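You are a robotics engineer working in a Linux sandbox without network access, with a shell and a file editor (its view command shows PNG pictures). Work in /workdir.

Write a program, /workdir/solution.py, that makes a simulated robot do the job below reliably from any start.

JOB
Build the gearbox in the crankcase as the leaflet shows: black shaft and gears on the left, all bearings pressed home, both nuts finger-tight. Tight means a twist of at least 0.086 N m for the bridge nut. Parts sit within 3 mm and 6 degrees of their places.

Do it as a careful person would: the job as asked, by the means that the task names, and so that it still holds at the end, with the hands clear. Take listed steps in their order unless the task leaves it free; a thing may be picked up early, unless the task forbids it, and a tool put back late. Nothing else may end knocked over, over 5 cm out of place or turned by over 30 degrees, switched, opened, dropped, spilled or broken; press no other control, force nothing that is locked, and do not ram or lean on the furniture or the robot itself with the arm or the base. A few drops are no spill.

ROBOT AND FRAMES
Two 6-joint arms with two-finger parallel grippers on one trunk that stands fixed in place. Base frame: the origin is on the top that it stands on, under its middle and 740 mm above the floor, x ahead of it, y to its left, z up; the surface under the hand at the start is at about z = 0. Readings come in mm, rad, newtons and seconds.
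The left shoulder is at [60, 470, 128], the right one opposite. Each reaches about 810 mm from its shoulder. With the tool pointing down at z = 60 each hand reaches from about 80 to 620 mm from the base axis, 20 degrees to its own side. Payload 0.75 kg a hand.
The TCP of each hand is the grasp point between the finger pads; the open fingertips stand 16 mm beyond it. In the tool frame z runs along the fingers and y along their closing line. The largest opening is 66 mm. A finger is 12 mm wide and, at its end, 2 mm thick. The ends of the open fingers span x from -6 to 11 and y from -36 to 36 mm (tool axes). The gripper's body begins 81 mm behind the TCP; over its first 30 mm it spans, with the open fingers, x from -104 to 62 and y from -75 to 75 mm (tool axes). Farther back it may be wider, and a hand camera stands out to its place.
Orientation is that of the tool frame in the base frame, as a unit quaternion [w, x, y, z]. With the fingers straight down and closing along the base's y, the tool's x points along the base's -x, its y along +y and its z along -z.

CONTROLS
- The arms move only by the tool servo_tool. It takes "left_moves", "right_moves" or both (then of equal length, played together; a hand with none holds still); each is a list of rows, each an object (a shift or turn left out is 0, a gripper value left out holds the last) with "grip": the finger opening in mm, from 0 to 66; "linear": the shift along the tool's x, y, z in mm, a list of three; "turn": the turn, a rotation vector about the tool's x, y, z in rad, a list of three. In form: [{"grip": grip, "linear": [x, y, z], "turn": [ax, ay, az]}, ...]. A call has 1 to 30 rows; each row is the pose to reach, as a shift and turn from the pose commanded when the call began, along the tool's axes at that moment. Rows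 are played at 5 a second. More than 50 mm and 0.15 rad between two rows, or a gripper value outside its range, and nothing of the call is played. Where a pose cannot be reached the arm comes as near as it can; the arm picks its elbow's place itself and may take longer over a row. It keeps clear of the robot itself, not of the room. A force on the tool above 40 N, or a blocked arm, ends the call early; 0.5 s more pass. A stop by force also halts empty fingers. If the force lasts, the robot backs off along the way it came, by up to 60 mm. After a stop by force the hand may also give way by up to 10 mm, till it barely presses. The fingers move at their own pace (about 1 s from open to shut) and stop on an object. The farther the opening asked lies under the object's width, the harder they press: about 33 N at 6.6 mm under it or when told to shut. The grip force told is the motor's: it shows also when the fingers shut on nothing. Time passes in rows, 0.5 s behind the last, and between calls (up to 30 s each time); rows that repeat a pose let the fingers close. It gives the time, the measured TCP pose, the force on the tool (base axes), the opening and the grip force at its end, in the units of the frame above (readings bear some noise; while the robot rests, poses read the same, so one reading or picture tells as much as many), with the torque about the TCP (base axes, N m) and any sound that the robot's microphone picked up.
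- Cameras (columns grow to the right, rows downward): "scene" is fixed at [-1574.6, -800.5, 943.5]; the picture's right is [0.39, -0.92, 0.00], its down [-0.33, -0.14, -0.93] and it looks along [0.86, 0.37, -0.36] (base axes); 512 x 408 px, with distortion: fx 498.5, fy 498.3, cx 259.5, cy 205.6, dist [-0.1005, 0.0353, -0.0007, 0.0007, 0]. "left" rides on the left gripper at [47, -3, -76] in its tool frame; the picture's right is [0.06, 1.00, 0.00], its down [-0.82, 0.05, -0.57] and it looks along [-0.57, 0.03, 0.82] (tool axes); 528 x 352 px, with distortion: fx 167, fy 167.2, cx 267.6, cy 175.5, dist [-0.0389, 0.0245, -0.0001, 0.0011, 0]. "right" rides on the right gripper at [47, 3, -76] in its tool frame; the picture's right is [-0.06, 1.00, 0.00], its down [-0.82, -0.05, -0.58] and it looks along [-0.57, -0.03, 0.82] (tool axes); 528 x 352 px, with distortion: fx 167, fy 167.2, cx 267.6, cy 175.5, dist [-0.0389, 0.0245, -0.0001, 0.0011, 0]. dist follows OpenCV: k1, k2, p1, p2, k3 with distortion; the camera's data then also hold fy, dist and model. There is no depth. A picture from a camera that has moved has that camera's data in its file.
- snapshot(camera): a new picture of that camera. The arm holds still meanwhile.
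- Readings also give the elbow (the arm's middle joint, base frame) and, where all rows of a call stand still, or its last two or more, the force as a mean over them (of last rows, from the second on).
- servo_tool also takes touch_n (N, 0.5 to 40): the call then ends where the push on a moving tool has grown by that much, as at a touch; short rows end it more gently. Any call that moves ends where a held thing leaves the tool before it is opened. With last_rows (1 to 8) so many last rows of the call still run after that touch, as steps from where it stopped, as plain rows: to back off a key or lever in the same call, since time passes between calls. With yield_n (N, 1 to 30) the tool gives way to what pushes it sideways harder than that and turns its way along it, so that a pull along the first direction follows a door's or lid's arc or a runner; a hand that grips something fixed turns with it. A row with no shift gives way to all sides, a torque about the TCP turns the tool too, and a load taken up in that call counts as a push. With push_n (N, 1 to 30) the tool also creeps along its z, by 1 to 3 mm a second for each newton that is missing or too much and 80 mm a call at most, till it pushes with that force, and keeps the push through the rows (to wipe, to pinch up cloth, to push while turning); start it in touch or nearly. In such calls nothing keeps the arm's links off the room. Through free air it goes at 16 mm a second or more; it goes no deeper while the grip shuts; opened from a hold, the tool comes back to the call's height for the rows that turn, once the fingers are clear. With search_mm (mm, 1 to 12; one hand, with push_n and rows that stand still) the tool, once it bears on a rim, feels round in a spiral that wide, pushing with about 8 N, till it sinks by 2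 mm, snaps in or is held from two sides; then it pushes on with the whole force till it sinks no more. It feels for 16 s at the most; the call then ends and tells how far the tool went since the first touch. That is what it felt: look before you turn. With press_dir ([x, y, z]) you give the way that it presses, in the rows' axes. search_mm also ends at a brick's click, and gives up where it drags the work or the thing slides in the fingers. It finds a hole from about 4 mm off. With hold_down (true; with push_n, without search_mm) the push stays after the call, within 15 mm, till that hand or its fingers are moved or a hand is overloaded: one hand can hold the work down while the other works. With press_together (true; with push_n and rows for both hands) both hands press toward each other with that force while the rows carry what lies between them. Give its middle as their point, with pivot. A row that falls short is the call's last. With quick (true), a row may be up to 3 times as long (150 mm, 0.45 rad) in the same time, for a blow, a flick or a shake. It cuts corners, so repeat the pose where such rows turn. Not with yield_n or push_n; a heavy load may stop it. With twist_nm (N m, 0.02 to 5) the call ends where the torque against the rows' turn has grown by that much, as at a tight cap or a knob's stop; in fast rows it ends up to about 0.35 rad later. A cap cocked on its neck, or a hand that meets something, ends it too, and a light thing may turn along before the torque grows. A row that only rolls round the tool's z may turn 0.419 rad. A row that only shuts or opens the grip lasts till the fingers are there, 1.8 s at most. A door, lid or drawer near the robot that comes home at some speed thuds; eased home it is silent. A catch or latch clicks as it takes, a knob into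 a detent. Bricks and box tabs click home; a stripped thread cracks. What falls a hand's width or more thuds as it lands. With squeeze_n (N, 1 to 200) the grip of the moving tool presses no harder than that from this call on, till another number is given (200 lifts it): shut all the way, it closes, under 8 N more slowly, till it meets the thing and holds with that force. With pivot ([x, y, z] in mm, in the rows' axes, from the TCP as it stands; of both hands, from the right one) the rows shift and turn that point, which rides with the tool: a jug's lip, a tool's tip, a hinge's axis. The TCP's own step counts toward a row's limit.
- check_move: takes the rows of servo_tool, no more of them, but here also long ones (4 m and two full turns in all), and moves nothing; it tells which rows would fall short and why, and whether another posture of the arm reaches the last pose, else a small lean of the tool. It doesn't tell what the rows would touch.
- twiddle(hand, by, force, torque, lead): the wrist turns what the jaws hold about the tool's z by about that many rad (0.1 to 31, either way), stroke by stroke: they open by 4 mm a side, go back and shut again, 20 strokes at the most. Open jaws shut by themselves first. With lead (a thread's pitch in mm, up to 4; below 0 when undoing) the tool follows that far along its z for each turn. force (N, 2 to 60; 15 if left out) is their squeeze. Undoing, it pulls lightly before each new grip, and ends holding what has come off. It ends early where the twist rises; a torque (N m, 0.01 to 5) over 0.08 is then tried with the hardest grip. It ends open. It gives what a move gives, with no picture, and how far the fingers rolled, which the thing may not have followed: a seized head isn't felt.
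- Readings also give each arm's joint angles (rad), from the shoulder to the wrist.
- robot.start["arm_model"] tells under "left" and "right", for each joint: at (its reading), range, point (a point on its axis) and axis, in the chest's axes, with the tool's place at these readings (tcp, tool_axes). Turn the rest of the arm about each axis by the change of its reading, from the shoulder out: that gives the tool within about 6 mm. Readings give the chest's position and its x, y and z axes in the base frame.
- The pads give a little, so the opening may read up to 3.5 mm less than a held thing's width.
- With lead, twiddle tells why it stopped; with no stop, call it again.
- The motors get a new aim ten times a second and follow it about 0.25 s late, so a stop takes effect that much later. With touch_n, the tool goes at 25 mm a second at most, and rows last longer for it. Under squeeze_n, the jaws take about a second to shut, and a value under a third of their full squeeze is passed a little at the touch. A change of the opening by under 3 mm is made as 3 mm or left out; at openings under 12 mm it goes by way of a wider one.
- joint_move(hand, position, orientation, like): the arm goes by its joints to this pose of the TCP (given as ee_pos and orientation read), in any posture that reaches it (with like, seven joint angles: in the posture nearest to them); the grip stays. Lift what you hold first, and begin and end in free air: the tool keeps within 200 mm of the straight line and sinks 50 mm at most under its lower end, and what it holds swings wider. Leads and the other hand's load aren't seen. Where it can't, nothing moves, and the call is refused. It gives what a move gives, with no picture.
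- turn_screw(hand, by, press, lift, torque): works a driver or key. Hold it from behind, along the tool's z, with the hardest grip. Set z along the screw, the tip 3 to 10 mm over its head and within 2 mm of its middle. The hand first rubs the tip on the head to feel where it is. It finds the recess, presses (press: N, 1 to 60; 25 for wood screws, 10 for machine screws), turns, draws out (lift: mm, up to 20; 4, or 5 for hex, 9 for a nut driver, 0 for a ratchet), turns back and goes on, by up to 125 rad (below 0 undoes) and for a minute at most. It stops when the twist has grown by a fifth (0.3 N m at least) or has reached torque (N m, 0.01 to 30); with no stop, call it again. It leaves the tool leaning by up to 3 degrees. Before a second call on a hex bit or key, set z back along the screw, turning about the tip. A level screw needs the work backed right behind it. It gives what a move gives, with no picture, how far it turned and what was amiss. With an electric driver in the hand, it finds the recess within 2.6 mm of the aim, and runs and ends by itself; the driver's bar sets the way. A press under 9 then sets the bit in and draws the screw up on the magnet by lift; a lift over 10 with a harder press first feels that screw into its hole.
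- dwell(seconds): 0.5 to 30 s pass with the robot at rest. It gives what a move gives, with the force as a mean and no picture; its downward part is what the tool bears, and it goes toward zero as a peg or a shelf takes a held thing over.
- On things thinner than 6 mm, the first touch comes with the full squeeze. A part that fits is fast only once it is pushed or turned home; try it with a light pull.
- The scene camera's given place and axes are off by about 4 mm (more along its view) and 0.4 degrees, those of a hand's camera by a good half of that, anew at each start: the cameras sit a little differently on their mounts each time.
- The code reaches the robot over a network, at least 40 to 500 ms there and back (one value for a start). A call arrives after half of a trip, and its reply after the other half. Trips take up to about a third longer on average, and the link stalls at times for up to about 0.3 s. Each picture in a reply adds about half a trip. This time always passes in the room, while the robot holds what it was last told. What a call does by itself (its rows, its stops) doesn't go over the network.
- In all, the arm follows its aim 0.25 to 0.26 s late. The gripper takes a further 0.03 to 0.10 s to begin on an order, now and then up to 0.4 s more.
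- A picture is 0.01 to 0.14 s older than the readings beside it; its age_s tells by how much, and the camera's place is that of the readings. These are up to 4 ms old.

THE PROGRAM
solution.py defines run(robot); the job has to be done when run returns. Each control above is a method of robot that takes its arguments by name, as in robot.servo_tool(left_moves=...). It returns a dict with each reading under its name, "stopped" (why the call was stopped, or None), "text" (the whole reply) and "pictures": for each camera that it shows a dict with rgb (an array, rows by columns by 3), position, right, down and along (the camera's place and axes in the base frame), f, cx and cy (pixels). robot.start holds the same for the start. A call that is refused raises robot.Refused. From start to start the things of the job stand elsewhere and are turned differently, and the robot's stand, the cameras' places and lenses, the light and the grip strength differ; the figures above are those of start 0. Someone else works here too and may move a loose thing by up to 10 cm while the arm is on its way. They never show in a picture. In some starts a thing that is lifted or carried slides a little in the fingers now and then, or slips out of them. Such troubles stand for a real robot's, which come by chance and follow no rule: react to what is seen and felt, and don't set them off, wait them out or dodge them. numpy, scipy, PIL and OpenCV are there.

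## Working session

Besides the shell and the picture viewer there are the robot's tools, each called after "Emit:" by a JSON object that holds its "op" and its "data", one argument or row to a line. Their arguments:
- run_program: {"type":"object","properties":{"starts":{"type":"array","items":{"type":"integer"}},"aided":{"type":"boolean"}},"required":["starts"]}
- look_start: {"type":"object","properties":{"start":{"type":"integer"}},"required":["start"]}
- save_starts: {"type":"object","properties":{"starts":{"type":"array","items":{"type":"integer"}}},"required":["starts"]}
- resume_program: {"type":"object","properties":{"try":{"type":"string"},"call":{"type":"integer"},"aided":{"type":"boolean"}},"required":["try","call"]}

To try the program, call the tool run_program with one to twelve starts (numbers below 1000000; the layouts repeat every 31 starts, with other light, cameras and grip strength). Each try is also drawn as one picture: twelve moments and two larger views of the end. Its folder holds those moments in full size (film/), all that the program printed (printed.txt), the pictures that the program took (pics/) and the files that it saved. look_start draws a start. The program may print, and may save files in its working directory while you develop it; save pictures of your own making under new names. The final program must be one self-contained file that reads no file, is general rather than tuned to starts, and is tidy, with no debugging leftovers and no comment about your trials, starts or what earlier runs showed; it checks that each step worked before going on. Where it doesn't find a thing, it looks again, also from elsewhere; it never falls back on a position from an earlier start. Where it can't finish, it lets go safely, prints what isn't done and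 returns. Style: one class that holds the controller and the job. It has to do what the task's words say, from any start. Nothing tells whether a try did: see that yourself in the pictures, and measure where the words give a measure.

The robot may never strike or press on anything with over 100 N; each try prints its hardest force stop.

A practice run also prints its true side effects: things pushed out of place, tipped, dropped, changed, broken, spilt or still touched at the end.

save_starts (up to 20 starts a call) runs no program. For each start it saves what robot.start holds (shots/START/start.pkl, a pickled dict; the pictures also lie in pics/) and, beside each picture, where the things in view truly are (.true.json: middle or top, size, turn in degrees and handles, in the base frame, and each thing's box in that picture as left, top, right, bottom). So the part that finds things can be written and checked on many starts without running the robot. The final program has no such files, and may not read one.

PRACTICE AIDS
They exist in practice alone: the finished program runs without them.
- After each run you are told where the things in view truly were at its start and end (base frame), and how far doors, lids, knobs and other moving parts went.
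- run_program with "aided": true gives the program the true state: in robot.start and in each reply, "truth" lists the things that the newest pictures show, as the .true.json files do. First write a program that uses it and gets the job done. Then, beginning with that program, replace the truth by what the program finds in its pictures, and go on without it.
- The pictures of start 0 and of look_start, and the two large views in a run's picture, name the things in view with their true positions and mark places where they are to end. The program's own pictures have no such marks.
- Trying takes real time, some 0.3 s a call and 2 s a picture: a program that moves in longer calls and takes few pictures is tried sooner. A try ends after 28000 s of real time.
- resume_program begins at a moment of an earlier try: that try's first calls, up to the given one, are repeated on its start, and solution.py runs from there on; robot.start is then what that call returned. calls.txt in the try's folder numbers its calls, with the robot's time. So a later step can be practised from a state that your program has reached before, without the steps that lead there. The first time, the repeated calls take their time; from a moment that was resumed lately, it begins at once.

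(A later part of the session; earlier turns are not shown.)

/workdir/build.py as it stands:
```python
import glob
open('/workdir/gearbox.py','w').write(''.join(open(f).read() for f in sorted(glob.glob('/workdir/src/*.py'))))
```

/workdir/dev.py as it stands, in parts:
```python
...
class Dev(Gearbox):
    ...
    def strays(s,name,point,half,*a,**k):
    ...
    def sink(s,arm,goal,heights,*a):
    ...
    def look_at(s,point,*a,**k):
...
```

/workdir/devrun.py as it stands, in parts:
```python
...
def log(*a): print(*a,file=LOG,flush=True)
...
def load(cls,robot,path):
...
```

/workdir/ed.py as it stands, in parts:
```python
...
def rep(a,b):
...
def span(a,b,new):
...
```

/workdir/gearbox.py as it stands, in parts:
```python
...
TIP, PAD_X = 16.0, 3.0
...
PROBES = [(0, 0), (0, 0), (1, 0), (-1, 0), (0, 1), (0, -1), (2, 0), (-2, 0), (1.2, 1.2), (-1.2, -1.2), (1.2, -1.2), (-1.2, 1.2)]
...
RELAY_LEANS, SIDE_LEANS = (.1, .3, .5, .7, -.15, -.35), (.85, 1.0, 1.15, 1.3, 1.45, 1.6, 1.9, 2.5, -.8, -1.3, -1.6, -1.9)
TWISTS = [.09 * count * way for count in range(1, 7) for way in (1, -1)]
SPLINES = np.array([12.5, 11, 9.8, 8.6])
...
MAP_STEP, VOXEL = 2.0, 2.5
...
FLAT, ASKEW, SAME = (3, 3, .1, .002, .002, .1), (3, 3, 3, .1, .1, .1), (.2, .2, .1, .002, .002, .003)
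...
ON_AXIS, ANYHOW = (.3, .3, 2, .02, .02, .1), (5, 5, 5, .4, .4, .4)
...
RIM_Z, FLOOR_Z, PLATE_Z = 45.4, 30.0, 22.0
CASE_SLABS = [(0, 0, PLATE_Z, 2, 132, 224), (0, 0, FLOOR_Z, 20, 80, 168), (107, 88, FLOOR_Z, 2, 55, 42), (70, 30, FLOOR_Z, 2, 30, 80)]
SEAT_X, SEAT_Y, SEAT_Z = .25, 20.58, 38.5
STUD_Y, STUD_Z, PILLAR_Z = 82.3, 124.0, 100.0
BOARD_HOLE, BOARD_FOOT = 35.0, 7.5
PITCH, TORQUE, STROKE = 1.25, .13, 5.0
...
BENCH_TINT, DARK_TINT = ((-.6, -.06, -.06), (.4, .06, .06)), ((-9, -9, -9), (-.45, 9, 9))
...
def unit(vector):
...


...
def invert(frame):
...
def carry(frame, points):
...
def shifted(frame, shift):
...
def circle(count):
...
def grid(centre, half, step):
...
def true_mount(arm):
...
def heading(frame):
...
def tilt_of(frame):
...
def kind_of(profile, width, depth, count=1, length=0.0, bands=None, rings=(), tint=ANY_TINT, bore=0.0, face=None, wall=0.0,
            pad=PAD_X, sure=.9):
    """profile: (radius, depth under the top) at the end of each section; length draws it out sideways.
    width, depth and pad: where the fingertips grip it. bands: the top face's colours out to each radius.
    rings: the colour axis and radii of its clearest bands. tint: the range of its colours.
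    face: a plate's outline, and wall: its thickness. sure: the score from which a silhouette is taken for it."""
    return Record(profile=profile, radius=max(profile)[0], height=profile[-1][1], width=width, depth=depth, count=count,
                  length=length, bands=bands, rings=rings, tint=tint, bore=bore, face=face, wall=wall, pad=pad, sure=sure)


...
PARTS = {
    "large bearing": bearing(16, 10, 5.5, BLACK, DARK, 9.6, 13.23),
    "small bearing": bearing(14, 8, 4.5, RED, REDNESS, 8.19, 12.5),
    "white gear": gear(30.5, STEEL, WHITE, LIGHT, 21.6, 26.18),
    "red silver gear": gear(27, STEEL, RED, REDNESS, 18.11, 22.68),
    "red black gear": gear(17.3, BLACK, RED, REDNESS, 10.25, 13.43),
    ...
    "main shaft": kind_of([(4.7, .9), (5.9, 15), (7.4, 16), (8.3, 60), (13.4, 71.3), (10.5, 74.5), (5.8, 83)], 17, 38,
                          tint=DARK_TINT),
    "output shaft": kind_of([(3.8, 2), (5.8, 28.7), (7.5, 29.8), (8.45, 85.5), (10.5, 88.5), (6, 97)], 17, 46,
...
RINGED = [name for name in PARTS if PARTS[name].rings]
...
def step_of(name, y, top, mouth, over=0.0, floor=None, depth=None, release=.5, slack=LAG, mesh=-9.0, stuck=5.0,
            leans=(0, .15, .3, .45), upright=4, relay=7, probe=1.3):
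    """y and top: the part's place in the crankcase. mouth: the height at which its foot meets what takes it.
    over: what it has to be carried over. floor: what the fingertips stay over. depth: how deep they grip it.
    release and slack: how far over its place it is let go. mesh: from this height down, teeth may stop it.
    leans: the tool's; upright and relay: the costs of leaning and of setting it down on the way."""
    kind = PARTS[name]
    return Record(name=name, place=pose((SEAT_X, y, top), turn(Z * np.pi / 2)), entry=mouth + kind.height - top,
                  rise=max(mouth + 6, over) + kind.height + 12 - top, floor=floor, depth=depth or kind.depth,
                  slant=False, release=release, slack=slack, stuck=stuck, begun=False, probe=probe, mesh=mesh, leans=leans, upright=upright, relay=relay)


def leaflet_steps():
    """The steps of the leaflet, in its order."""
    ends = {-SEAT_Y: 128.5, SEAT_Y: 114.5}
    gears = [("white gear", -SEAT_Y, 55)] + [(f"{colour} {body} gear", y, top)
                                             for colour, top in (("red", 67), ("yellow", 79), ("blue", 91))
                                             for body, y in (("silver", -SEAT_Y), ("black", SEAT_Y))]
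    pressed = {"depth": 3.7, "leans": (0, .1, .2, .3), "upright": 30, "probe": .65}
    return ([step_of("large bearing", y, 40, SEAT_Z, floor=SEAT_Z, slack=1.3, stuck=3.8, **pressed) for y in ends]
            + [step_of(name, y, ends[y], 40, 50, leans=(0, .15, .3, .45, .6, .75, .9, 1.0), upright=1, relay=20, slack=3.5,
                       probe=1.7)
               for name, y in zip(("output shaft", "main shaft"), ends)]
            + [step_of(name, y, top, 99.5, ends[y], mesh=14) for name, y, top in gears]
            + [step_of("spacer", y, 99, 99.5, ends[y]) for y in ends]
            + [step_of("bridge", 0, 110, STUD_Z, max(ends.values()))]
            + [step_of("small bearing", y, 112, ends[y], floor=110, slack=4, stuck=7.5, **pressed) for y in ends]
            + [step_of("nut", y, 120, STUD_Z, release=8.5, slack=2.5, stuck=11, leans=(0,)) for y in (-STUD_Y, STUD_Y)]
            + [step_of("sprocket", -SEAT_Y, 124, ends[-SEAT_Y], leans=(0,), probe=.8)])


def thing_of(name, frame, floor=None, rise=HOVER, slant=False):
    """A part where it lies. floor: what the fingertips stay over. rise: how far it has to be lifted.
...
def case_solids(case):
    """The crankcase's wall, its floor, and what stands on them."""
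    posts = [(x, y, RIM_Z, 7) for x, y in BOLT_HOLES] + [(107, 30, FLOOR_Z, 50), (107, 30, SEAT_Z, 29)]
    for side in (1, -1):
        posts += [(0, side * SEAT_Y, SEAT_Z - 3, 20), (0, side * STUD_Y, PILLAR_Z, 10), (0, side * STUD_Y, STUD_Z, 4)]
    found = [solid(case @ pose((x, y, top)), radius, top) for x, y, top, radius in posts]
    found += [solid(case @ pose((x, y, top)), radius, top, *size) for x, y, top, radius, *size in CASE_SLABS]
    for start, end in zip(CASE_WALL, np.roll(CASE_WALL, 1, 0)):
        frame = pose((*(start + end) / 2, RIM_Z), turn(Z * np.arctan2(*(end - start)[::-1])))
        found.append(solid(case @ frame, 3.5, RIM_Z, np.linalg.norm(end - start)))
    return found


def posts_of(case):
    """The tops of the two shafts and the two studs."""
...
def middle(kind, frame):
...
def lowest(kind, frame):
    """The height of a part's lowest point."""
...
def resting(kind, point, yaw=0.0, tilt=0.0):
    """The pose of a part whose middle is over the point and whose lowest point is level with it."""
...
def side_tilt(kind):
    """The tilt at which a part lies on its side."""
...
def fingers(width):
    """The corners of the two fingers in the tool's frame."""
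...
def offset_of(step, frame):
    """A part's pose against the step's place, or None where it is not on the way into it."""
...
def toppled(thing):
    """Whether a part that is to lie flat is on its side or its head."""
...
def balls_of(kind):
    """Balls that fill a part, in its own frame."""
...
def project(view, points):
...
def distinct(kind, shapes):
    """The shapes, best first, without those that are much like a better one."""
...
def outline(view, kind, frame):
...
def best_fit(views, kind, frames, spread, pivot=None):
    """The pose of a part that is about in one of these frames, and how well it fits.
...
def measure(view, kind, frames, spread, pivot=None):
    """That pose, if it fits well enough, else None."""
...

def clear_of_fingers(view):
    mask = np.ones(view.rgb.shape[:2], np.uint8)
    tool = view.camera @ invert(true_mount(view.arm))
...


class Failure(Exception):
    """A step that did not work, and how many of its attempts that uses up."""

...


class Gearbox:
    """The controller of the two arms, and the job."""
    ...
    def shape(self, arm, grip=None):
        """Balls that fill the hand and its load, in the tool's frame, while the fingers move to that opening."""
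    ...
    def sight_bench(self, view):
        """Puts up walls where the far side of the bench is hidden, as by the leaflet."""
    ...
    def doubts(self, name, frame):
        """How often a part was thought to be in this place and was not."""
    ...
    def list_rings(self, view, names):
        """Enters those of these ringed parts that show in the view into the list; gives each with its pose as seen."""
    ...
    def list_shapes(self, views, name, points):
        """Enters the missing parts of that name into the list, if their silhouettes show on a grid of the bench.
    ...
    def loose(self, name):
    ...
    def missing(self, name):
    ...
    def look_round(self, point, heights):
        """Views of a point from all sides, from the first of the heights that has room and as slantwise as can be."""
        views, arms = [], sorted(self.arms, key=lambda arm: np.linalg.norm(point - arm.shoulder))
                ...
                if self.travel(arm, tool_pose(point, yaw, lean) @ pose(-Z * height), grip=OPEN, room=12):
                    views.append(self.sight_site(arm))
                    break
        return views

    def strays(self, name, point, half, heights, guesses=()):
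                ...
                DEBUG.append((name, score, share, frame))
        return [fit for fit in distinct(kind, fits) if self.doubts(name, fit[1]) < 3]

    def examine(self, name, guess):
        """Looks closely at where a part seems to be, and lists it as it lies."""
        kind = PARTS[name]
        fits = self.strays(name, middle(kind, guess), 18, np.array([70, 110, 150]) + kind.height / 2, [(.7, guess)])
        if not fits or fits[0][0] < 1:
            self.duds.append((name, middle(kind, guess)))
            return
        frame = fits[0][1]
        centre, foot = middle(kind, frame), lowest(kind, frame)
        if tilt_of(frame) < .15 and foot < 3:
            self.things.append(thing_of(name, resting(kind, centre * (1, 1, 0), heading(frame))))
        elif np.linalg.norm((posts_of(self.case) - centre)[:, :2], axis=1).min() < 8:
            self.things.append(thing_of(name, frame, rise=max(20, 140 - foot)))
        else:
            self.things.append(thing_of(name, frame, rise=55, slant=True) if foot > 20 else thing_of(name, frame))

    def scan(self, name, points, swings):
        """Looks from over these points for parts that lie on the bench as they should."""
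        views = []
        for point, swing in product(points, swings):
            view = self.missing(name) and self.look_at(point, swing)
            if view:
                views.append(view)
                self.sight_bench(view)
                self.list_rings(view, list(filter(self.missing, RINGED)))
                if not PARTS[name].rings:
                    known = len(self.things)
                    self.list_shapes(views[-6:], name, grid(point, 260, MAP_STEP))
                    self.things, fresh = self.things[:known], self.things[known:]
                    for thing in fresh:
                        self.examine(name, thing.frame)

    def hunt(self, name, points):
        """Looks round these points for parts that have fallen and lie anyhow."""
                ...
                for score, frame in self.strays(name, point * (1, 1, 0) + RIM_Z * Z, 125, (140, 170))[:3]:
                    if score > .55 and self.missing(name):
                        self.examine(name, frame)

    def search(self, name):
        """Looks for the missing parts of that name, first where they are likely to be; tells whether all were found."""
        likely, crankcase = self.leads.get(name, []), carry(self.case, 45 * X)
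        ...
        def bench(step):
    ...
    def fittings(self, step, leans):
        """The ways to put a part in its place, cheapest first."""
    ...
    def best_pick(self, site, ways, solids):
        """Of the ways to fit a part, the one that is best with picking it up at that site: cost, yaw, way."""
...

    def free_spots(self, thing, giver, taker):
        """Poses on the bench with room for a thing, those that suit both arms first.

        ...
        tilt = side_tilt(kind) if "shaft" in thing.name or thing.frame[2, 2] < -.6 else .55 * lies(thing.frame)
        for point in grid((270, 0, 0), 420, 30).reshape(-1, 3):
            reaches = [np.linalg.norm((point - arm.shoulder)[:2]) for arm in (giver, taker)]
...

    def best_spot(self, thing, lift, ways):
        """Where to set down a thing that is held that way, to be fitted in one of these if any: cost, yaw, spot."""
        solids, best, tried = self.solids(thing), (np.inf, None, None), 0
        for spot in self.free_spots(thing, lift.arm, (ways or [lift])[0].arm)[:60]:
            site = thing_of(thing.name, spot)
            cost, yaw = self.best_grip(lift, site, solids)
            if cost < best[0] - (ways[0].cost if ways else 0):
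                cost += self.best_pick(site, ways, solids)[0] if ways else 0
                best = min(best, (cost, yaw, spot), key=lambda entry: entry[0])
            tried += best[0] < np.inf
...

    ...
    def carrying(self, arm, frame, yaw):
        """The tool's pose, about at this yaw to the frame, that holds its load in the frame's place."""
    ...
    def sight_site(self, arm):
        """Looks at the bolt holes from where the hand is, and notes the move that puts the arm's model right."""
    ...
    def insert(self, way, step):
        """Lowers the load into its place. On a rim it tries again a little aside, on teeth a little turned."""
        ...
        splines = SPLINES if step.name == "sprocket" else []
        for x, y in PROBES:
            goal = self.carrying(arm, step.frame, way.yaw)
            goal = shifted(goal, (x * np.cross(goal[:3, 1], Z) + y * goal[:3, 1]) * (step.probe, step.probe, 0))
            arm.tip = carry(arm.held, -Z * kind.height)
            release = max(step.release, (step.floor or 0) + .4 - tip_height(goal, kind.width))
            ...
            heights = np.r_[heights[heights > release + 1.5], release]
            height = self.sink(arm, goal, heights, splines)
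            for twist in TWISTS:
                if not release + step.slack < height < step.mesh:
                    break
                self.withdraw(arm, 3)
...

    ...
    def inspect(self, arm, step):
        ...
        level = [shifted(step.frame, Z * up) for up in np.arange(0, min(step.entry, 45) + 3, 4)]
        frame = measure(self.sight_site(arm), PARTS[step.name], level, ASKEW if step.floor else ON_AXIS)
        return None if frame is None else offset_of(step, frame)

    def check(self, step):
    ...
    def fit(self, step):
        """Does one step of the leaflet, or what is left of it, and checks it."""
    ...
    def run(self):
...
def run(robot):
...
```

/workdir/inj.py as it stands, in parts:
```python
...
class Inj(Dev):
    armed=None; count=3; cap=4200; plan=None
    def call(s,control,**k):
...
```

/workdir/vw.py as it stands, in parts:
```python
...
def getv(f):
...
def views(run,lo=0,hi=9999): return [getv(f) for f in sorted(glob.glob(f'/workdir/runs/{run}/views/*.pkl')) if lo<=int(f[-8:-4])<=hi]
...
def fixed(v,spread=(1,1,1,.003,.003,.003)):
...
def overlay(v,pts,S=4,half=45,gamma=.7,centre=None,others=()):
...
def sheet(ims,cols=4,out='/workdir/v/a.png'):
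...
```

```bash
cd /workdir; cat > t_a.py <<'E'
from vw import *
K=PARTS['main shaft']; ims=[]
for n in (183,194,202,217,254,282,298,301,304,307,311,313):
    v=getv(f'runs/050_start33/views/{n:04d}.pkl'); fixed(v); st=leaflet_steps()[3]; fr=v.case@st.place
    if n==183: fr=resting(K,np.array([567,400.7,0]))
    if 190<n<290:
        t=[t for t in v.truth if 'main shaft' in t['name']][0]; fr=shifted(fr,Z*(t['centre'][2]-73))
    pts=outline(v,K,fr)[0]
    ims.append(overlay(v,pts[::3],S=3,half=62))
sheet(ims,4)
print(t)
E
python3 t_a.py
```

```text
{'name': 'main shaft', 'centre': [276.0, 174.0, 94.0], 'size': [28.0, 27.0, 83.0], 'yaw': 173.0, 'tilt': 5, 'foot_top_z': [51.0, 137.0]}
```

View /workdir/v/a.png

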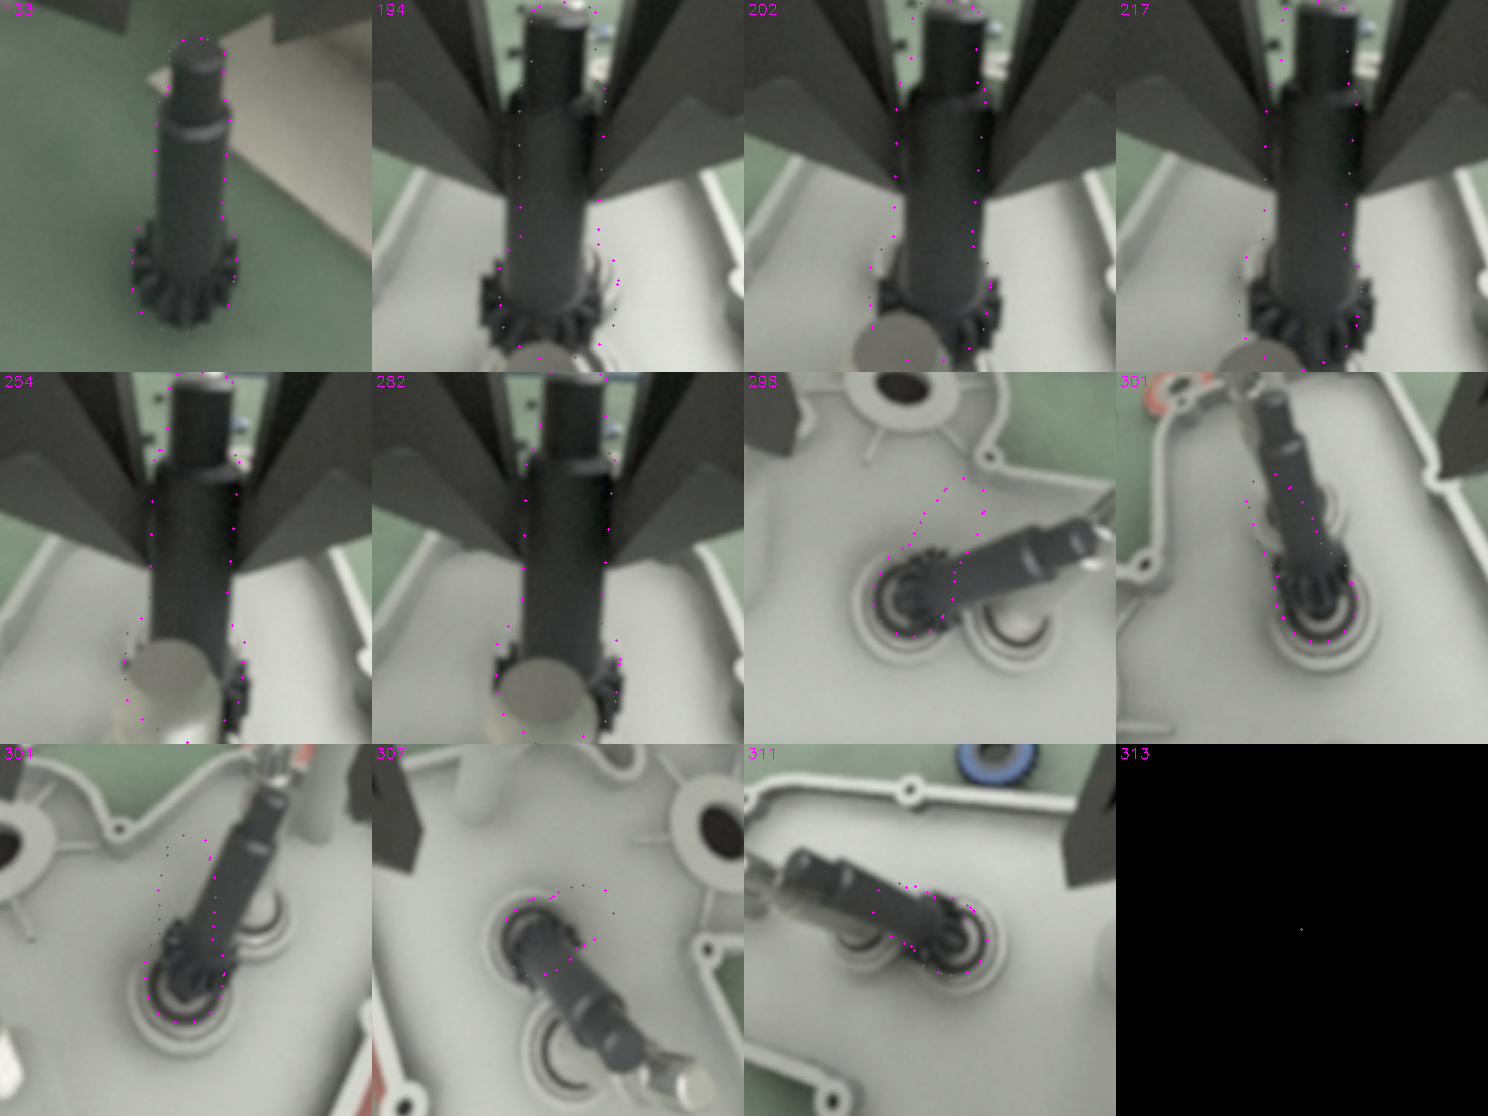

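```bash
cd /workdir; cat t_insp.py | head -50; cat > t_s.py <<'E'
from vw import *
import re,sys
from multiprocessing import Pool
ST={s.name:s for s in leaflet_steps() if 'shaft' in s.name}
def one(run):
    out=[]; cur=None
    for line in open(run+'/log.txt'):
        m=re.match(r'(\d+) t=\d+ BEGIN fit (.*) -?\d+',line)
        if m: cur=m[2]
        m=re.match(r'(\d+) t=\d+\s+inspect',line)
        if m and cur in ST:
            try: v=getv(f'{run}/views/{int(m[1]):04d}.pkl')
            except FileNotFoundError: continue
            fixed(v); st=ST[cur]; fr=v.case@st.place; K=PARTS[cur]
            T=[t for t in v.truth or [] if cur in t['name']]
            ok=bool(T) and T[0]['tilt']<3 and abs(T[0]['centre'][2]-middle(K,fr)[2])<2
            ang=np.arccos(unit(v.camera[:3,3]-middle(K,fr))[2])
            f,sh=best_fit([v],K,[shifted(fr,Z*u) for u in (0,4,8)],ON_AXIS)
            out.append((cur,ok,ang,sh,run[5:],v.n,f[2,3]-fr[2,3]))
    return out
with Pool(2) as p: R=sum(p.map(one,sorted(glob.glob('runs/04[89]_*')+glob.glob('runs/050_*'))),[])
for name in ST:
    for ok in (True,False):
        L=sorted((r[2],r[3]) for r in R if r[0]==name and r[1]==ok)
        print(name,ok,' '.join('%.2f:%.2f'%x for x in L))
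E
python3 t_s.py
```

```text
from off import *
import re,collections
def cases(run):
    steps=leaflet_steps(); L=open(f'/workdir/runs/{run}/log.txt').read().split('\n'); k=0; pend=[]; out=[]
    for l in L:
        w=l.split()
        if len(w)>2 and w[2]=='inspect': pend.append(int(w[0]))
        if len(w)>2 and w[2] in('take','FAILURE'): pend=[]
        if len(w)>3 and w[2:4]==['OK','fit']:
            if not(run=='048_start4' and k>=3) and not(run=='048_start15' and k>=11): out+=[(n,k) for n in pend]
            pend=[]; k+=1
    return steps,out
def score(v,step):
    frames=[shifted(step.frame,Z*up) for up in np.arange(0,min(step.entry,45)+3,4)]
    f,sh=best_fit([v],PARTS[step.name],frames,ASKEW if step.floor else ON_AXIS); o=invert(step.frame)@f
    ok=np.hypot(*middle(PARTS[step.name],o)[:2])<3 and -3<o[2,3]<step.entry+4
    return sh*ok,o[2,3],np.degrees(tilt_of(o))
def one(run):
    steps,cs=cases(run); R=[]
    for n,k in cs:
        f=f'/workdir/runs/{run}/views/{n:04d}.pkl'
        if not os.path.exists(f): continue
        v=getv(f); fixed(v)
        for st in steps: st.frame=v.case@st.place
        R.append((steps[k].name,1,*score(v,steps[k]),run,n))
        if k+1<len(steps):
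            v.screens=np.r_[v.screens,solids_of(PARTS[steps[k].name],steps[k].frame)]
            if in_sight(v,steps[k+1].frame[:3,3]): R.append((steps[k+1].name,0,*score(v,steps[k+1]),run,n))
    return R
if __name__=='__main__':
    from multiprocessing import Pool
    with Pool(2) as p: R=sum(p.map(one,['048_start%d'%s for s in(0,2,4,7,9,11,12,13,15,16,17,19)]),[])
    pickle.dump(R,open('v/insp.pkl','wb'))
    for name in PARTS:
        P=np.array([r[2:5] for r in R if r[0]==name and r[1]]); Q=np.array([r[2:5] for r in R if r[0]==name and not r[1]])
        if len(P): print('%-18s true n=%2d'%(name,len(P)),np.sort(P[:,0])[:5],'med %.2f'%np.median(P[:,0]),'z',np.percentile(P[:,1],[0,50,100]).round(1),'| false n=%2d'%len(Q),np.sort(Q[:,0])[::-1][:4] if len(Q) else '')
output shaft True 0.26:0.69 0.27:0.80 0.27:0.70 0.27:0.72 0.28:0.80 0.28:0.79 0.28:0.70 0.28:0.74 0.29:0.66 0.29:0.57 0.29:0.77 0.30:0.74 0.30:0.53 0.37:0.83 0.37:0.78 0.39:0.86 0.40:0.78 0.45:0.44 0.45:0.69 0.45:0.60 0.45:0.54 0.46:0.57 0.46:0.51 0.46:0.67 0.46:0.54 0.46:0.55 0.46:0.54 0.47:0.60 0.47:0.69 0.47:0.85 0.47:0.66 0.47:0.74 0.47:0.73 0.48:0.64 0.48:0.79 0.48:0.65 0.48:0.77 0.48:0.81 0.48:0.65 0.48:0.80 0.48:0.79 0.48:0.83 0.49:0.59 0.49:0.52 0.49:0.83 0.49:0.69 0.49:0.62 0.49:0.81 0.49:0.77 0.50:0.76 0.50:0.47 0.50:0.79 0.50:0.78 0.50:0.49 0.51:0.83 0.51:0.83 0.52:0.63 0.56:0.65 0.59:0.71 0.67:0.69 0.67:0.67 0.68:0.67 0.69:0.82
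output shaft False 0.27:0.32 0.27:0.31 0.27:0.41 0.27:0.34 0.27:0.32 0.27:0.33 0.27:0.33 0.27:0.36 0.28:0.25 0.28:0.30 0.28:0.32 0.28:0.33 0.28:0.29 0.28:0.31 0.28:0.36 0.28:0.29 0.28:0.28 0.29:0.24 0.30:0.41 0.30:0.40 0.40:0.23
main shaft True 0.26:0.73 0.26:0.88 0.27:0.90 0.27:0.86 0.28:0.67 0.28:0.87 0.28:0.88 0.28:0.79 0.28:0.82 0.28:0.91 0.41:0.84 0.46:0.90 0.46:0.84 0.46:0.88 0.47:0.74 0.47:0.72 0.48:0.87 0.48:0.91 0.48:0.83 0.48:0.78 0.48:0.90 0.48:0.91 0.48:0.76 0.48:0.86 0.48:0.98 0.48:0.87 0.49:0.85 0.49:0.89 0.49:0.79 0.49:0.77 0.49:0.87 0.49:0.94 0.49:0.82 0.49:0.78 0.49:0.81 0.49:0.91 0.49:0.75 0.50:0.87 0.50:0.79 0.50:0.86 0.50:0.91 0.50:0.93 0.51:0.83 0.51:0.89 0.51:0.79 0.51:0.86 0.51:0.98 0.52:0.86 0.53:0.87 0.70:0.68 0.73:0.67 0.75:0.60 0.77:0.85 0.82:0.66 0.89:0.84 0.92:0.69
main shaft False 0.27:0.41 0.28:0.36 0.29:0.44 0.30:0.36 0.30:0.43 0.31:0.61 0.32:0.37 0.47:0.30 0.48:0.44 0.49:0.27 0.52:0.40 0.53:0.34 0.56:0.27
```

```bash
cd /workdir; cat > t_h.py <<'E'
"""offline replay of the last look_round of run 050"""
from vw import *
import sys,time,re
from multiprocessing import Pool
C={31:'blue silver gear',33:'red black gear',34:'large bearing',35:'red black gear',36:'main shaft',38:'red black gear',41:'spacer',43:'yellow black gear',45:'bridge',46:'yellow black gear',47:'large bearing',50:'main shaft'}
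TN={'spacer':'brass spacer','bridge':'bearing bridge'}
for c in('red','yellow','blue'):
    for b in('silver','black'): TN[f'{c} {b} gear']=f'{c} ringed {b} gear'
def fd(name,f): return '%s tilt %.0f'%(middle(PARTS[name],f).round(0),np.degrees(tilt_of(f)))
def one(s):
    run=f'runs/050_start{s}'; n,d=pickle.load(open(sorted(glob.glob(run+'/state_*'))[-1],'rb')); job=Gearbox.__new__(Gearbox); job.__dict__.update(d); name=C[s]
    last=max(int(l.split()[0]) for l in open(run+'/log.txt') if 'look_at' in l or 'scan' in l)
    tb=open(run+'/log.txt').read(); how='examine' if 'in examine' in tb else 'hunt'
    vs=views(run[5:],last+1)
    for v in vs: fixed(v)
    job.look_round=lambda *a: vs
    tools=[v.camera@invert(true_mount(v.arm)) for v in vs]
    A=sum(np.eye(3)-np.outer(t[:3,2],t[:3,2]) for t in tools); b=sum((np.eye(3)-np.outer(t[:3,2],t[:3,2]))@t[:3,3] for t in tools); point=np.linalg.solve(A,b)
    t=time.process_time(); r=job.strays(name,point,125 if how=='hunt' else 18,None)
    T=[(t['centre'],t['tilt']) for t in vs[-1].truth or [] if TN.get(name,name) in t['name']]
    return f'{s} {name} {how} views {[v.n for v in vs]} point {point.round()} case {job.case[:2,3].round()} cpu {time.process_time()-t:.0f} TRUE {T}\n    '+' ; '.join('%.2f %s'%(sc,fd(name,f)) for sc,f in r[:4])
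if __name__=='__main__':
    with Pool(2) as p:
        for r in p.imap(one,[int(a) for a in sys.argv[1:]] or list(C)): print(r,flush=True)
E
python3 t_h.py
```

```text
31 blue silver gear hunt views [428, 430, 432, 434, 437] point [321.  53.  46.] case [277.  52.] cpu 14 TRUE [([242.0, -22.0, 36.0], 180)]
    1.26 [244. -21.  36.] tilt 1 ; 0.66 [245. -21.  48.] tilt 65 ; 0.58 [244. -21.  48.] tilt 62 ; 0.56 [243.  -9.  53.] tilt 44
33 red black gear hunt views [472, 474, 476, 478, 481] point [317. 144.  44.] case [273. 145.] cpu 13 TRUE [([277.0, 176.0, 46.0], 0)]
    1.34 [274. 171.  47.] tilt 2 ; 0.65 [274. 173.  65.] tilt 69 ; 0.51 [255. 131. 100.] tilt 45 ; 0.50 [256. 124.  96.] tilt 62
34 large bearing hunt views [128, 130, 132, 134, 137] point [324. 149.  46.] case [280. 148.] cpu 11 TRUE [([298.0, 299.0, 5.0], 0), ([288.0, 146.0, 43.0], 0)]
    1.61 [292. 145.  44.] tilt 2 ; 0.93 [290. 145.  50.] tilt 62 ; 0.73 [294. 144.  49.] tilt 65 ; 0.57 [291. 144.  52.] tilt 86
35 red black gear hunt views [381, 383, 385, 387, 390] point [320. 152.  46.] case [275. 153.] cpu 13 TRUE [([240.0, 218.0, 36.0], 0)]
    1.33 [238. 221.  36.] tilt 6 ; 0.60 [238. 220.  47.] tilt 89 ; 0.59 [282. 124.  78.] tilt 51 ; 0.58 [271. 116.  88.] tilt 64
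36 main shaft hunt views [218, 222, 224, 226, 229] point [323.   3.  34.] case [277.   2.] cpu 188 TRUE [([266.0, 52.0, 42.0], 97)]
    1.19 [373.  26.  75.] tilt 21 ; 1.16 [266.  54.  42.] tilt 95 ; 0.79 [291.  51.  72.] tilt 13 ; 0.70 [355. -27.  40.] tilt 169
38 red black gear hunt views [335, 337, 339, 341, 344] point [327. 148.  45.] case [282. 147.] cpu 12 TRUE [([277.0, 194.0, 47.0], 60)]
    0.89 [284. 190.  47.] tilt 60 ; 0.56 [285. 198.  48.] tilt 17 ; 0.54 [288. 120.  77.] tilt 57 ; 0.53 [266. 142.  85.] tilt 38
41 spacer hunt views [450, 452, 454, 456, 459] point [321.  55.  44.] case [276.  53.] cpu 21 TRUE [([360.0, 55.0, 40.0], 6), ([208.0, 503.0, 4.0], 0)]
    1.45 [360.  60.  42.] tilt 4 ; 1.07 [359.  61.  42.] tilt 73 ; 0.95 [359.  60.  44.] tilt 68 ; 0.63 [393. 178.  40.] tilt 40
43 yellow black gear hunt views [369, 371, 373, 375, 378] point [319.  99.  43.] case [274.  99.] cpu 11 TRUE [([318.0, 161.0, 36.0], 180)]
    1.73 [316. 159.  36.] tilt 1 ; 0.94 [315. 159.  45.] tilt 65 ; 0.55 [277.  70. 101.] tilt 43 ; 0.50 [317. 159.  46.] tilt 66
45 bridge hunt views [595, 598, 600, 602, 604] point [ 323. -149.   46.] case [ 278. -150.] cpu 189 TRUE [([304.0, -229.0, 58.0], 49)]
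    0.53 [379. -94.  78.] tilt 19 ; 0.47 [ 318. -149.   96.] tilt 11 ; 0.46 [ 324. -189.   55.] tilt 26 ; 0.43 [ 323. -154.  116.] tilt 25
46 yellow black gear hunt views [498, 500, 502, 504, 507] point [271.  96.  45.] case [226.  97.] cpu 13 TRUE [([265.0, 470.0, 43.0], 1)]
    1.73 [256. 168.  36.] tilt 1 ; 0.81 [256. 169.  46.] tilt 69 ; 0.79 [257. 170.  44.] tilt 71 ; 0.59 [216.  77.  95.] tilt 46
47 large bearing hunt views [157, 160, 162, 164, 166] point [320. -49.  49.] case [277. -49.] cpu 9 TRUE [([276.0, -71.0, 35.0], 0), ([345.0, 203.0, 36.0], 0)]
    1.53 [238.  18.  36.] tilt 2 ; 1.47 [277. -69.  36.] tilt 2 ; 0.78 [277. -70.  48.] tilt 64 ; 0.58 [275. -31.  41.] tilt 36
50 main shaft hunt views [108, 110] point [578. 140.  29.] case [278. -52.] cpu 63 TRUE [([556.0, 163.0, 42.0], 0)]
    0.88 [561. 158.  42.] tilt 0 ; 0.63 [583. 162.  15.] tilt 105 ; 0.57 [567. 135.  15.] tilt 104 ; 0.46 [562. 165.  40.] tilt 171
```

```bash
cd /workdir; cat > t_a.py <<'E'
from vw import *
ims=[]
for run,ns in (('050_start36',(218,222,224,229)),('050_start45',(595,598,602,604))):
  for n in ns:
    v=getv(f'runs/{run}/views/{n:04d}.pkl'); fixed(v)
    pts=carry(v.case,circle(24)*15+(107,30,SEAT_Z))
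    if '45' in run: ims.append(overlay(v,pts,S=2,half=93,centre=project(v,np.array([304,-229,58.]))))
    else: ims.append(overlay(v,pts,S=6,half=31))
sheet(ims,4)
E
python3 t_a.py
```

```text
(no output)
```

View /workdir/v/a.png

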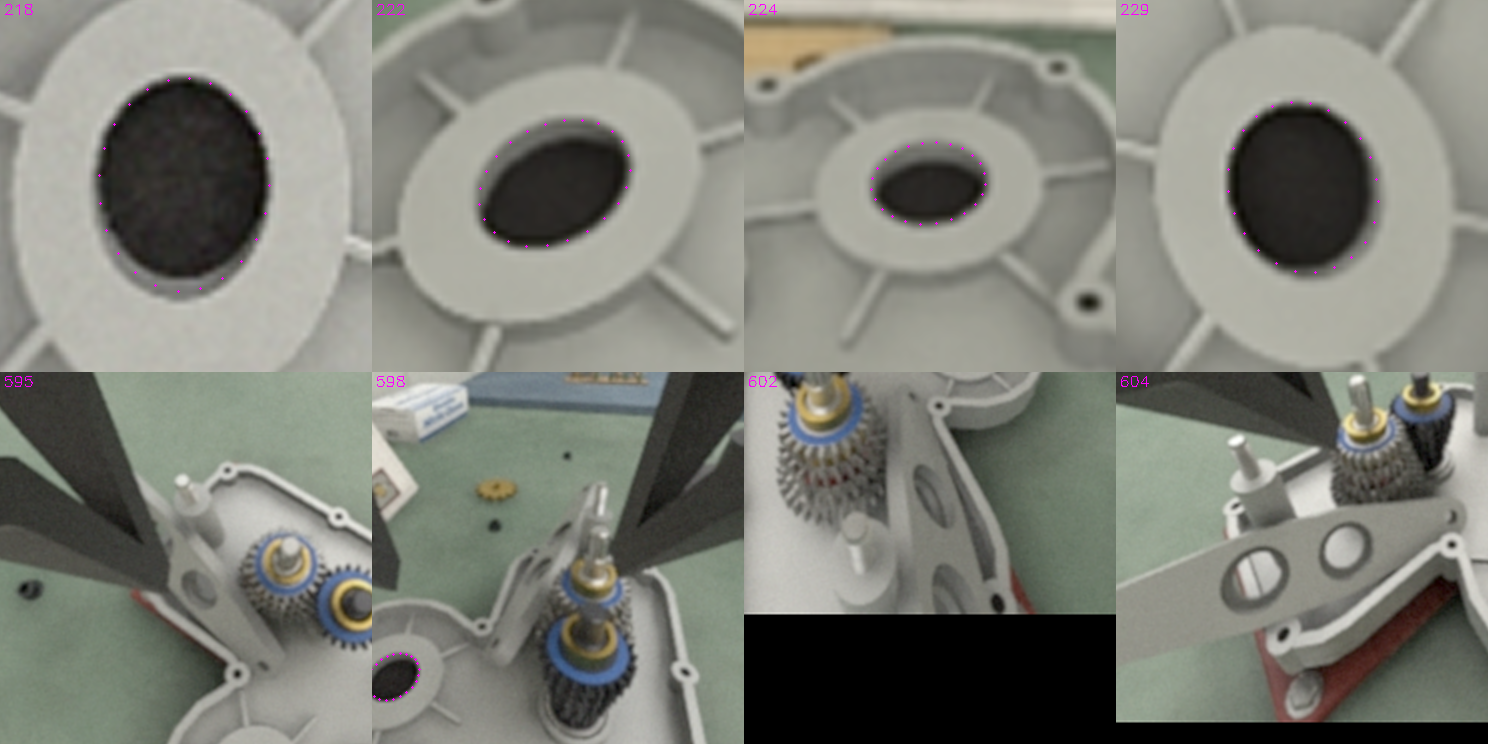

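```bash
cd /workdir; cat > e2.py <<'E'
from ed import *
span('def clear_of_fingers(view):','class Failure','''def clear_of(view, bodies):
    """Which pixels are well clear of the picture's border and of these convex bodies, given by their corners."""
    mask = np.ones(view.rgb.shape[:2], np.uint8)
    for corners in bodies:
        cv2.fillConvexPoly(mask, np.rint(cv2.convexHull(project(view, corners).astype(np.float32))).astype(np.int32), 0)
    mask[[0, -1]] = mask[:, [0, -1]] = 0
    return cv2.erode(mask, np.ones((5, 5), np.uint8)) > 0


def clear_of_fingers(view):
    both = carry(view.camera @ invert(true_mount(view.arm)), fingers(view.width))
    return clear_of(view, [finger[first:first + 8] for finger in both for first in (0, 4, 8)])


''')
rep('''                    views.append(self.sight_site(arm))
                    break
''','''                    views.append(self.sight_site(arm))
                    views[-1].clear &= clear_of(views[-1], [carry(self.case, circle(16) * CRANK_HOLE + CRANK)])
                    break
''')
rep('''"""Views of a point from all sides, from the first of the heights that has room and as slantwise as can be."""''',
'''"""Slantwise views of a point from all sides, from the first of the heights that has room.

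        The crankshaft's hole is left out of them, since it looks like a black part."""''')
rep('SEAT_X, SEAT_Y, SEAT_Z = .25, 20.58, 38.5\n','SEAT_X, SEAT_Y, SEAT_Z = .25, 20.58, 38.5\nCRANK, CRANK_HOLE = (107, 30, SEAT_Z), 15.0\n')
rep('[(107, 30, FLOOR_Z, 50), (107, 30, SEAT_Z, 29)]','[(*CRANK[:2], FLOOR_Z, 50), (*CRANK, 29)]')
rep('''        return [fit for fit in distinct(kind, fits) if self.doubts(name, fit[1]) < 3]
''','''        known = np.array([middle(PARTS[thing.name], thing.frame) for thing in self.things + self.fitted])
        return [(score, frame) for score, frame in distinct(kind, fits)
                if self.doubts(name, frame) < 3 and np.linalg.norm(known - middle(kind, frame), axis=1).min() > 6]
''')
span('    def examine(self, name, guess):','    def hunt(','''    def examine(self, name, guess):
        """Looks closely at where a part seems to be; gives it as it lies, or None."""
        kind = PARTS[name]
        fits = self.strays(name, middle(kind, guess), 18, np.array([70, 110, 150]) + kind.height / 2, [(.7, guess)])
        if not fits or fits[0][0] < 1:
            return None
        frame = fits[0][1]
        centre, foot = middle(kind, frame), lowest(kind, frame)
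        if tilt_of(frame) < .15 and foot < 3:
            return thing_of(name, resting(kind, centre * (1, 1, 0), heading(frame)))
        if np.linalg.norm((posts_of(self.case) - centre)[:, :2], axis=1).min() < 8:
            return thing_of(name, frame, rise=max(20, 140 - foot))
        return thing_of(name, frame, rise=55, slant=True) if foot > 20 else thing_of(name, frame)

    def scan(self, name, points, swings):
        """Looks from over these points for parts on the bench. Once the work has begun, they may have toppled."""
        views = []
        for point, swing in product(points, swings):
            view = self.missing(name) and self.look_at(point, swing)
            if view:
                views.append(view)
                self.sight_bench(view)
                self.list_rings(view, list(filter(self.missing, RINGED)))
                known = len(self.things)
                if not PARTS[name].rings:
                    self.list_shapes(views[-6:], name, grid(point, 260, MAP_STEP))
                if self.fitted:
                    self.things, fresh = self.things[:known], self.things[known:]
                    self.things += [self.examine(name, thing.frame) or thing for thing in fresh]

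''')
rep('''                    if score > .55 and self.missing(name):
                        self.examine(name, frame)
''','''                    if score > .55 and self.missing(name):
                        thing = self.examine(name, frame)
                        self.things += [thing] if thing else []
                        self.duds += [] if thing else [(name, middle(PARTS[name], frame))]
''')
# shafts: proof, probes, standing put-down
rep('''            pad=PAD_X, sure=.9):''','''            pad=PAD_X, sure=.9, proof=.42):''')
rep('''sure: the score from which a silhouette is taken for it."""''','''sure: the score from which a silhouette is taken for it.
    proof: the share of its outline that has to show in its place."""''')
rep('wall=wall, pad=pad, sure=sure)','wall=wall, pad=pad, sure=sure, proof=proof)')
rep('''                          tint=DARK_TINT),''','''                          tint=DARK_TINT, proof=.58),''')
rep('''        frame = measure(self.sight_site(arm), PARTS[step.name], level, ASKEW if step.floor else ON_AXIS)
        return None if frame is None else offset_of(step, frame)
''','''        frame, share = best_fit([self.sight_site(arm)], PARTS[step.name], level, ASKEW if step.floor else ON_AXIS)
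        return offset_of(step, frame) if share > PARTS[step.name].proof else None
''')
rep('upright=4, relay=7, probe=1.3):','upright=4, relay=7, probe=(1.3, 1.3)):')
rep('''upright and relay: the costs of leaning and of setting it down on the way."""''','''upright and relay: the costs of leaning and of setting it down on the way.
    probe: the steps, across and along the fingers' closing line, by which its place is felt for."""''')
rep('''slant=False, release=release, slack=slack, stuck=stuck, begun=False, probe=probe, mesh=mesh, leans=leans, upright=upright, relay=relay)''',
'''slant=False, release=release, slack=slack, stuck=stuck, begun=False, probe=probe, mesh=mesh,
                  leans=leans, upright=upright, relay=relay)''')
rep('"probe": .65}','"probe": (.65, .65)}')
rep('probe=1.7)','probe=(2.6, 1.6))')
rep('probe=.8)','probe=(.8, .8))')
rep('''        for x, y in PROBES:
            goal = self.carrying(arm, step.frame, way.yaw)
            goal = shifted(goal, (x * np.cross(goal[:3, 1], Z) + y * goal[:3, 1]) * (step.probe, step.probe, 0))
''','''        for x, y in np.multiply(PROBES, step.probe):
            centred = self.carrying(arm, step.frame, way.yaw)
            goal = shifted(centred, (x * np.cross(centred[:3, 1], Z) + y * centred[:3, 1]) * (1, 1, 0))
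''')
rep('''            height = self.sink(arm, goal, heights, splines)
''','''            height = self.sink(arm, goal, heights, splines)
            if np.hypot(x, y) > 2 and release + step.slack < height < step.entry - 1.5:
                goal, height = centred, self.sink(arm, centred, np.r_[height, heights[heights < height]])
''')
span('    def free_spots(self, thing, giver, taker):','        for point in grid((270','''    def free_spots(self, thing, tilt, giver, taker):
        """Poses on the bench with room for a thing at that tilt, those that suit both arms first."""
        kind, solids, found = PARTS[thing.name], self.solids(thing), []
        balls = balls_of(kind)
''')
rep('''to be fitted in one of these if any: cost, yaw, spot."""
        solids, best, tried = self.solids(thing), (np.inf, None, None), 0
        for spot in self.free_spots(thing, lift.arm, (ways or [lift])[0].arm)[:60]:
''','''to be fitted in one of these if any: cost, yaw, spot.

        A shaft is laid on its side where the grip allows it. A toppled part is turned a good way back and will fall the rest."""
        solids, best, tried = self.solids(thing), (np.inf, None, None), 0
        sideways = (ways or abs(lift.lean) >= SIDE_LEAN) if "shaft" in thing.name else thing.frame[2, 2] < -.6
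        tilt = side_tilt(PARTS[thing.name]) if sideways else .55 * toppled(thing)
        for spot in self.free_spots(thing, tilt, lift.arm, (ways or [lift])[0].arm)[:60]:
''')
rep('TWISTS = [','SIDE_LEAN = .8\nTWISTS = [')
E
python3 e2.py; python3 build.py; python3 t_h.py 36 47 31; cat > t_b.py <<'E'
from vw import *
n,d=pickle.load(open(sorted(glob.glob('runs/050_start33/state_*'))[5],'rb')); job=Gearbox.__new__(Gearbox); job.__dict__.update(d); print(n)
for lean in (0,.3,.6,.75,.9,1.0):
    w=Record(arm=job.arms[0],lean=lean,depth=38,upright=0); c,y,s=job.best_spot(job.loose('main shaft')[0],w,[]); print(lean,c,y,s is not None and (s[:3,3],tilt_of(s)))
E
python3 t_b.py
```

```text
36 main shaft hunt views [218, 222, 224, 226, 229] point [323.   3.  34.] case [277.   2.] cpu 196 TRUE [([266.0, 52.0, 42.0], 97)]
    1.19 [373.  26.  75.] tilt 21 ; 1.16 [266.  54.  42.] tilt 95 ; 0.79 [291.  51.  72.] tilt 13 ; 0.70 [355. -27.  40.] tilt 169
47 large bearing hunt views [157, 160, 162, 164, 166] point [320. -49.  49.] case [277. -49.] cpu 13 TRUE [([276.0, -71.0, 35.0], 0), ([345.0, 203.0, 36.0], 0)]
    1.53 [238.  18.  36.] tilt 2 ; 0.78 [277. -70.  48.] tilt 64 ; 0.58 [275. -31.  41.] tilt 36 ; 0.58 [279. -71.  54.] tilt 87
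31 blue silver gear hunt views [428, 430, 432, 434, 437] point [321.  53.  46.] case [277.  52.] cpu 12 TRUE [([242.0, -22.0, 36.0], 180)]
    1.26 [244. -21.  36.] tilt 1 ; 0.66 [245. -21.  48.] tilt 65 ; 0.58 [244. -21.  48.] tilt 62 ; 0.56 [243.  -9.  53.] tilt 44
346Traceback (most recent call last):
  File "/workdir/t_b.py", line 4, in <module>
    w=Record(arm=job.arms[0],lean=lean,depth=38,upright=0); c,y,s=job.best_spot(job.loose('main shaft')[0],w,[]); print(lean,c,y,s is not None and (s[:3,3],tilt_of(s)))
                                                                                ~~~~~~~~~~~~~~~~~~~~~~~^^^
IndexError: list index out of range
```

```bash
cd /workdir; sed -i "s/\[5\],'rb'/[3],'rb'/" t_b.py; python3 t_b.py; cat > t_b2.py <<'E'
from t_h import *
import t_h
f0=t_h.fixed
def f1(v): f0(v); v.clear&=clear_of(v,[carry(v.case,circle(16)*CRANK_HOLE+CRANK)])
t_h.fixed=f1
import cProfile,pstats
cProfile.run('print(one(36))','/tmp/p'); pstats.Stats('/tmp/p').sort_stats('cumtime').print_stats(14)
E
python3 t_b2.py | cut -c1-170
```

```text
180
0 0.3006596386506123 3.141592653589793 (array([120., 240.,  83.]), np.float64(0.0))
0.3 0.3401518037430553 3.141592653589793 (array([270., 330.,  83.]), np.float64(1.4901161193847656e-08))
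0.6 0.3405563973034341 3.141592653589793 (array([120.,  90.,  83.]), np.float64(0.0))
0.75 0.36594189726038956 3.141592653589793 (array([120.,  90.,  83.]), np.float64(0.0))
0.9 inf None False
1.0 1.0928242607654326 0.0 (array([ 94.86, 122.63,   6.29]), np.float64(1.6929693744344996))
36 main shaft hunt views [218, 222, 224, 226, 229] point [323.   3.  34.] case [277.   2.] cpu 215 TRUE [([266.0, 52.0, 42.0], 97)]
    1.16 [266.  54.  42.] tilt 95 ; 0.79 [291.  51.  72.] tilt 13 ; 0.70 [355. -27.  40.] tilt 169 ; 0.70 [347. -25.  80.] tilt 12
Tue Dec 29 17:11:08 2026    /tmp/p

         116641668 function calls (116613541 primitive calls) in 223.593 seconds

   Ordered by: cumulative time
   List reduced from 454 to 14 due to restriction <14>

   ncalls  tottime  percall  cumtime  percall filename:lineno(function)
        1    0.000    0.000  223.593  223.593 {built-in method builtins.exec}
        1    0.001    0.001  223.593  223.593 <string>:1(<module>)
        1    0.002    0.002  223.592  223.592 /workdir/t_h.py:10(one)
        1    0.001    0.001  223.196  223.196 /workdir/gearbox.py:1470(strays)
        1   12.081   12.081  218.790  218.790 /workdir/gearbox.py:941(strays_in)
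    23200    2.578    0.000  194.137    0.008 /workdir/gearbox.py:926(prominence)
    23920    0.335    0.000  103.264    0.004 /workdir/gearbox.py:809(outline)
    23920   15.365    0.001  102.044    0.004 /workdir/gearbox.py:777(turned_outline)
    69600   10.399    0.000   75.269    0.001 /workdir/gearbox.py:936(<genexpr>)
    47875    0.287    0.000   65.170    0.001 /workdir/gearbox.py:544(sample)
    48760   15.579    0.000   37.301    0.001 /workdir/gearbox.py:538(project)
    47875   27.276    0.001   27.276    0.001 {remap}
```

```bash
cd /workdir; sed -i 's/^SIDE_LEAN = .8$/SIDE_LEAN = .95/' src/10_head.py; python3 build.py; sed -i 's/count=3; cap=4200/count=4; cap=4500/' inj.py; cat > lint.py <<'E'
import ast,builtins,re,sys
src=open('/workdir/gearbox.py').read(); tree=ast.parse(src)
import importlib.util,symtable
top=symtable.symtable(src,'g','exec'); G={s.get_name() for s in top.get_symbols() if s.is_assigned() or s.is_imported() or s.is_namespace()}
def walk(t):
    for s in t.get_symbols():
        if s.is_global() and s.is_referenced() and s.get_name() not in G and not hasattr(builtins,s.get_name()): print('UNDEFINED',s.get_name(),'in',t.get_name())
        if t.get_type()=='function' and s.is_local() and not s.is_referenced() and not s.is_free() and s.get_name() not in('_','self') and len(re.findall(r'\b'+re.escape(s.get_name())+r'\b',src))<2: print('unused local',s.get_name(),t.get_name())
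    for c in t.get_children(): walk(c)
walk(top)
for g in sorted(G):
    if len(re.findall(r'\b'+g+r'\b',src))<2: print('unused global',g)
M={n.name for c in tree.body if isinstance(c,ast.ClassDef) for n in c.body if isinstance(n,ast.FunctionDef)}
A=set(re.findall(r'self\.(\w+)\(',src))
print('unknown methods',A-M,'unused',{m for m in M if not re.search(r'\.'+m+r'\b',src)})
print('long lines',sum(len(l)>125 for l in src.split('\n')),'lines',src.count('\n'))
E
python3 lint.py; cd /tmp; cat > /tmp/t.py <<'E'
import sys; sys.path.insert(0,'/workdir')
from dev import *; from vw import views,fixed
run='/workdir/runs/050_start31'; n,d=pickle.load(open(sorted(glob.glob(run+'/state_*'))[-1],'rb')); job=Dev.__new__(Dev); job.__dict__.update(d); job.robot=Record(n=1,t=1,truth=[])
vs=views('050_start31',428); [fixed(v) for v in vs]; job.look_round=lambda *a: vs
job.hunt('blue silver gear',[np.array([321,53,0.])]); t=job.things[-1]; print(t); print(open('/tmp/log.txt').read())
st=[s for s in leaflet_steps() if s.name==t.name][0]; st.frame=job.case@st.place; ways=job.fittings(st,st.leans); print(job.best_pick(t,ways,job.solids(t))[:2],ways[0].cost)
E
python3 /tmp/t.py
```

```text
unknown methods set() unused set()
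long lines 18 lines 2011
namespace(name='blue silver gear', frame=array([[  0.98,  -0.18,   0.01, 244.1 ],
       [  0.18,   0.98,   0.  , -20.87],
       [ -0.01,   0.  ,   1.  ,  42.07],
       [  0.  ,   0.  ,   0.  ,   1.  ]]), floor=None, rise=55, slant=True)
1 t=1   strays 1 blue silver gear [321.   53.   45.4] 125 cpu 14 1.19  [244.  -20.9  36.1] tilt 1 yaw 14 ; 0.64  [244.6 -20.8  48.3] tilt 65 yaw 23 ; 0.36  [200.9 135.8  43.2] tilt 6 yaw 138 TRUE []
1 t=1   strays 1 blue silver gear [244.01 -20.89  36.08] 18 cpu 2 1.27  [244.  -20.9  36.1] tilt 1 yaw 11 ; 0.69  [244.7 -20.9  48.6] tilt 65 yaw 22 ; 0.60  [244.4 -21.5  48.2] tilt 62 yaw 128 TRUE []

(inf, None) 8.57357942329041
```

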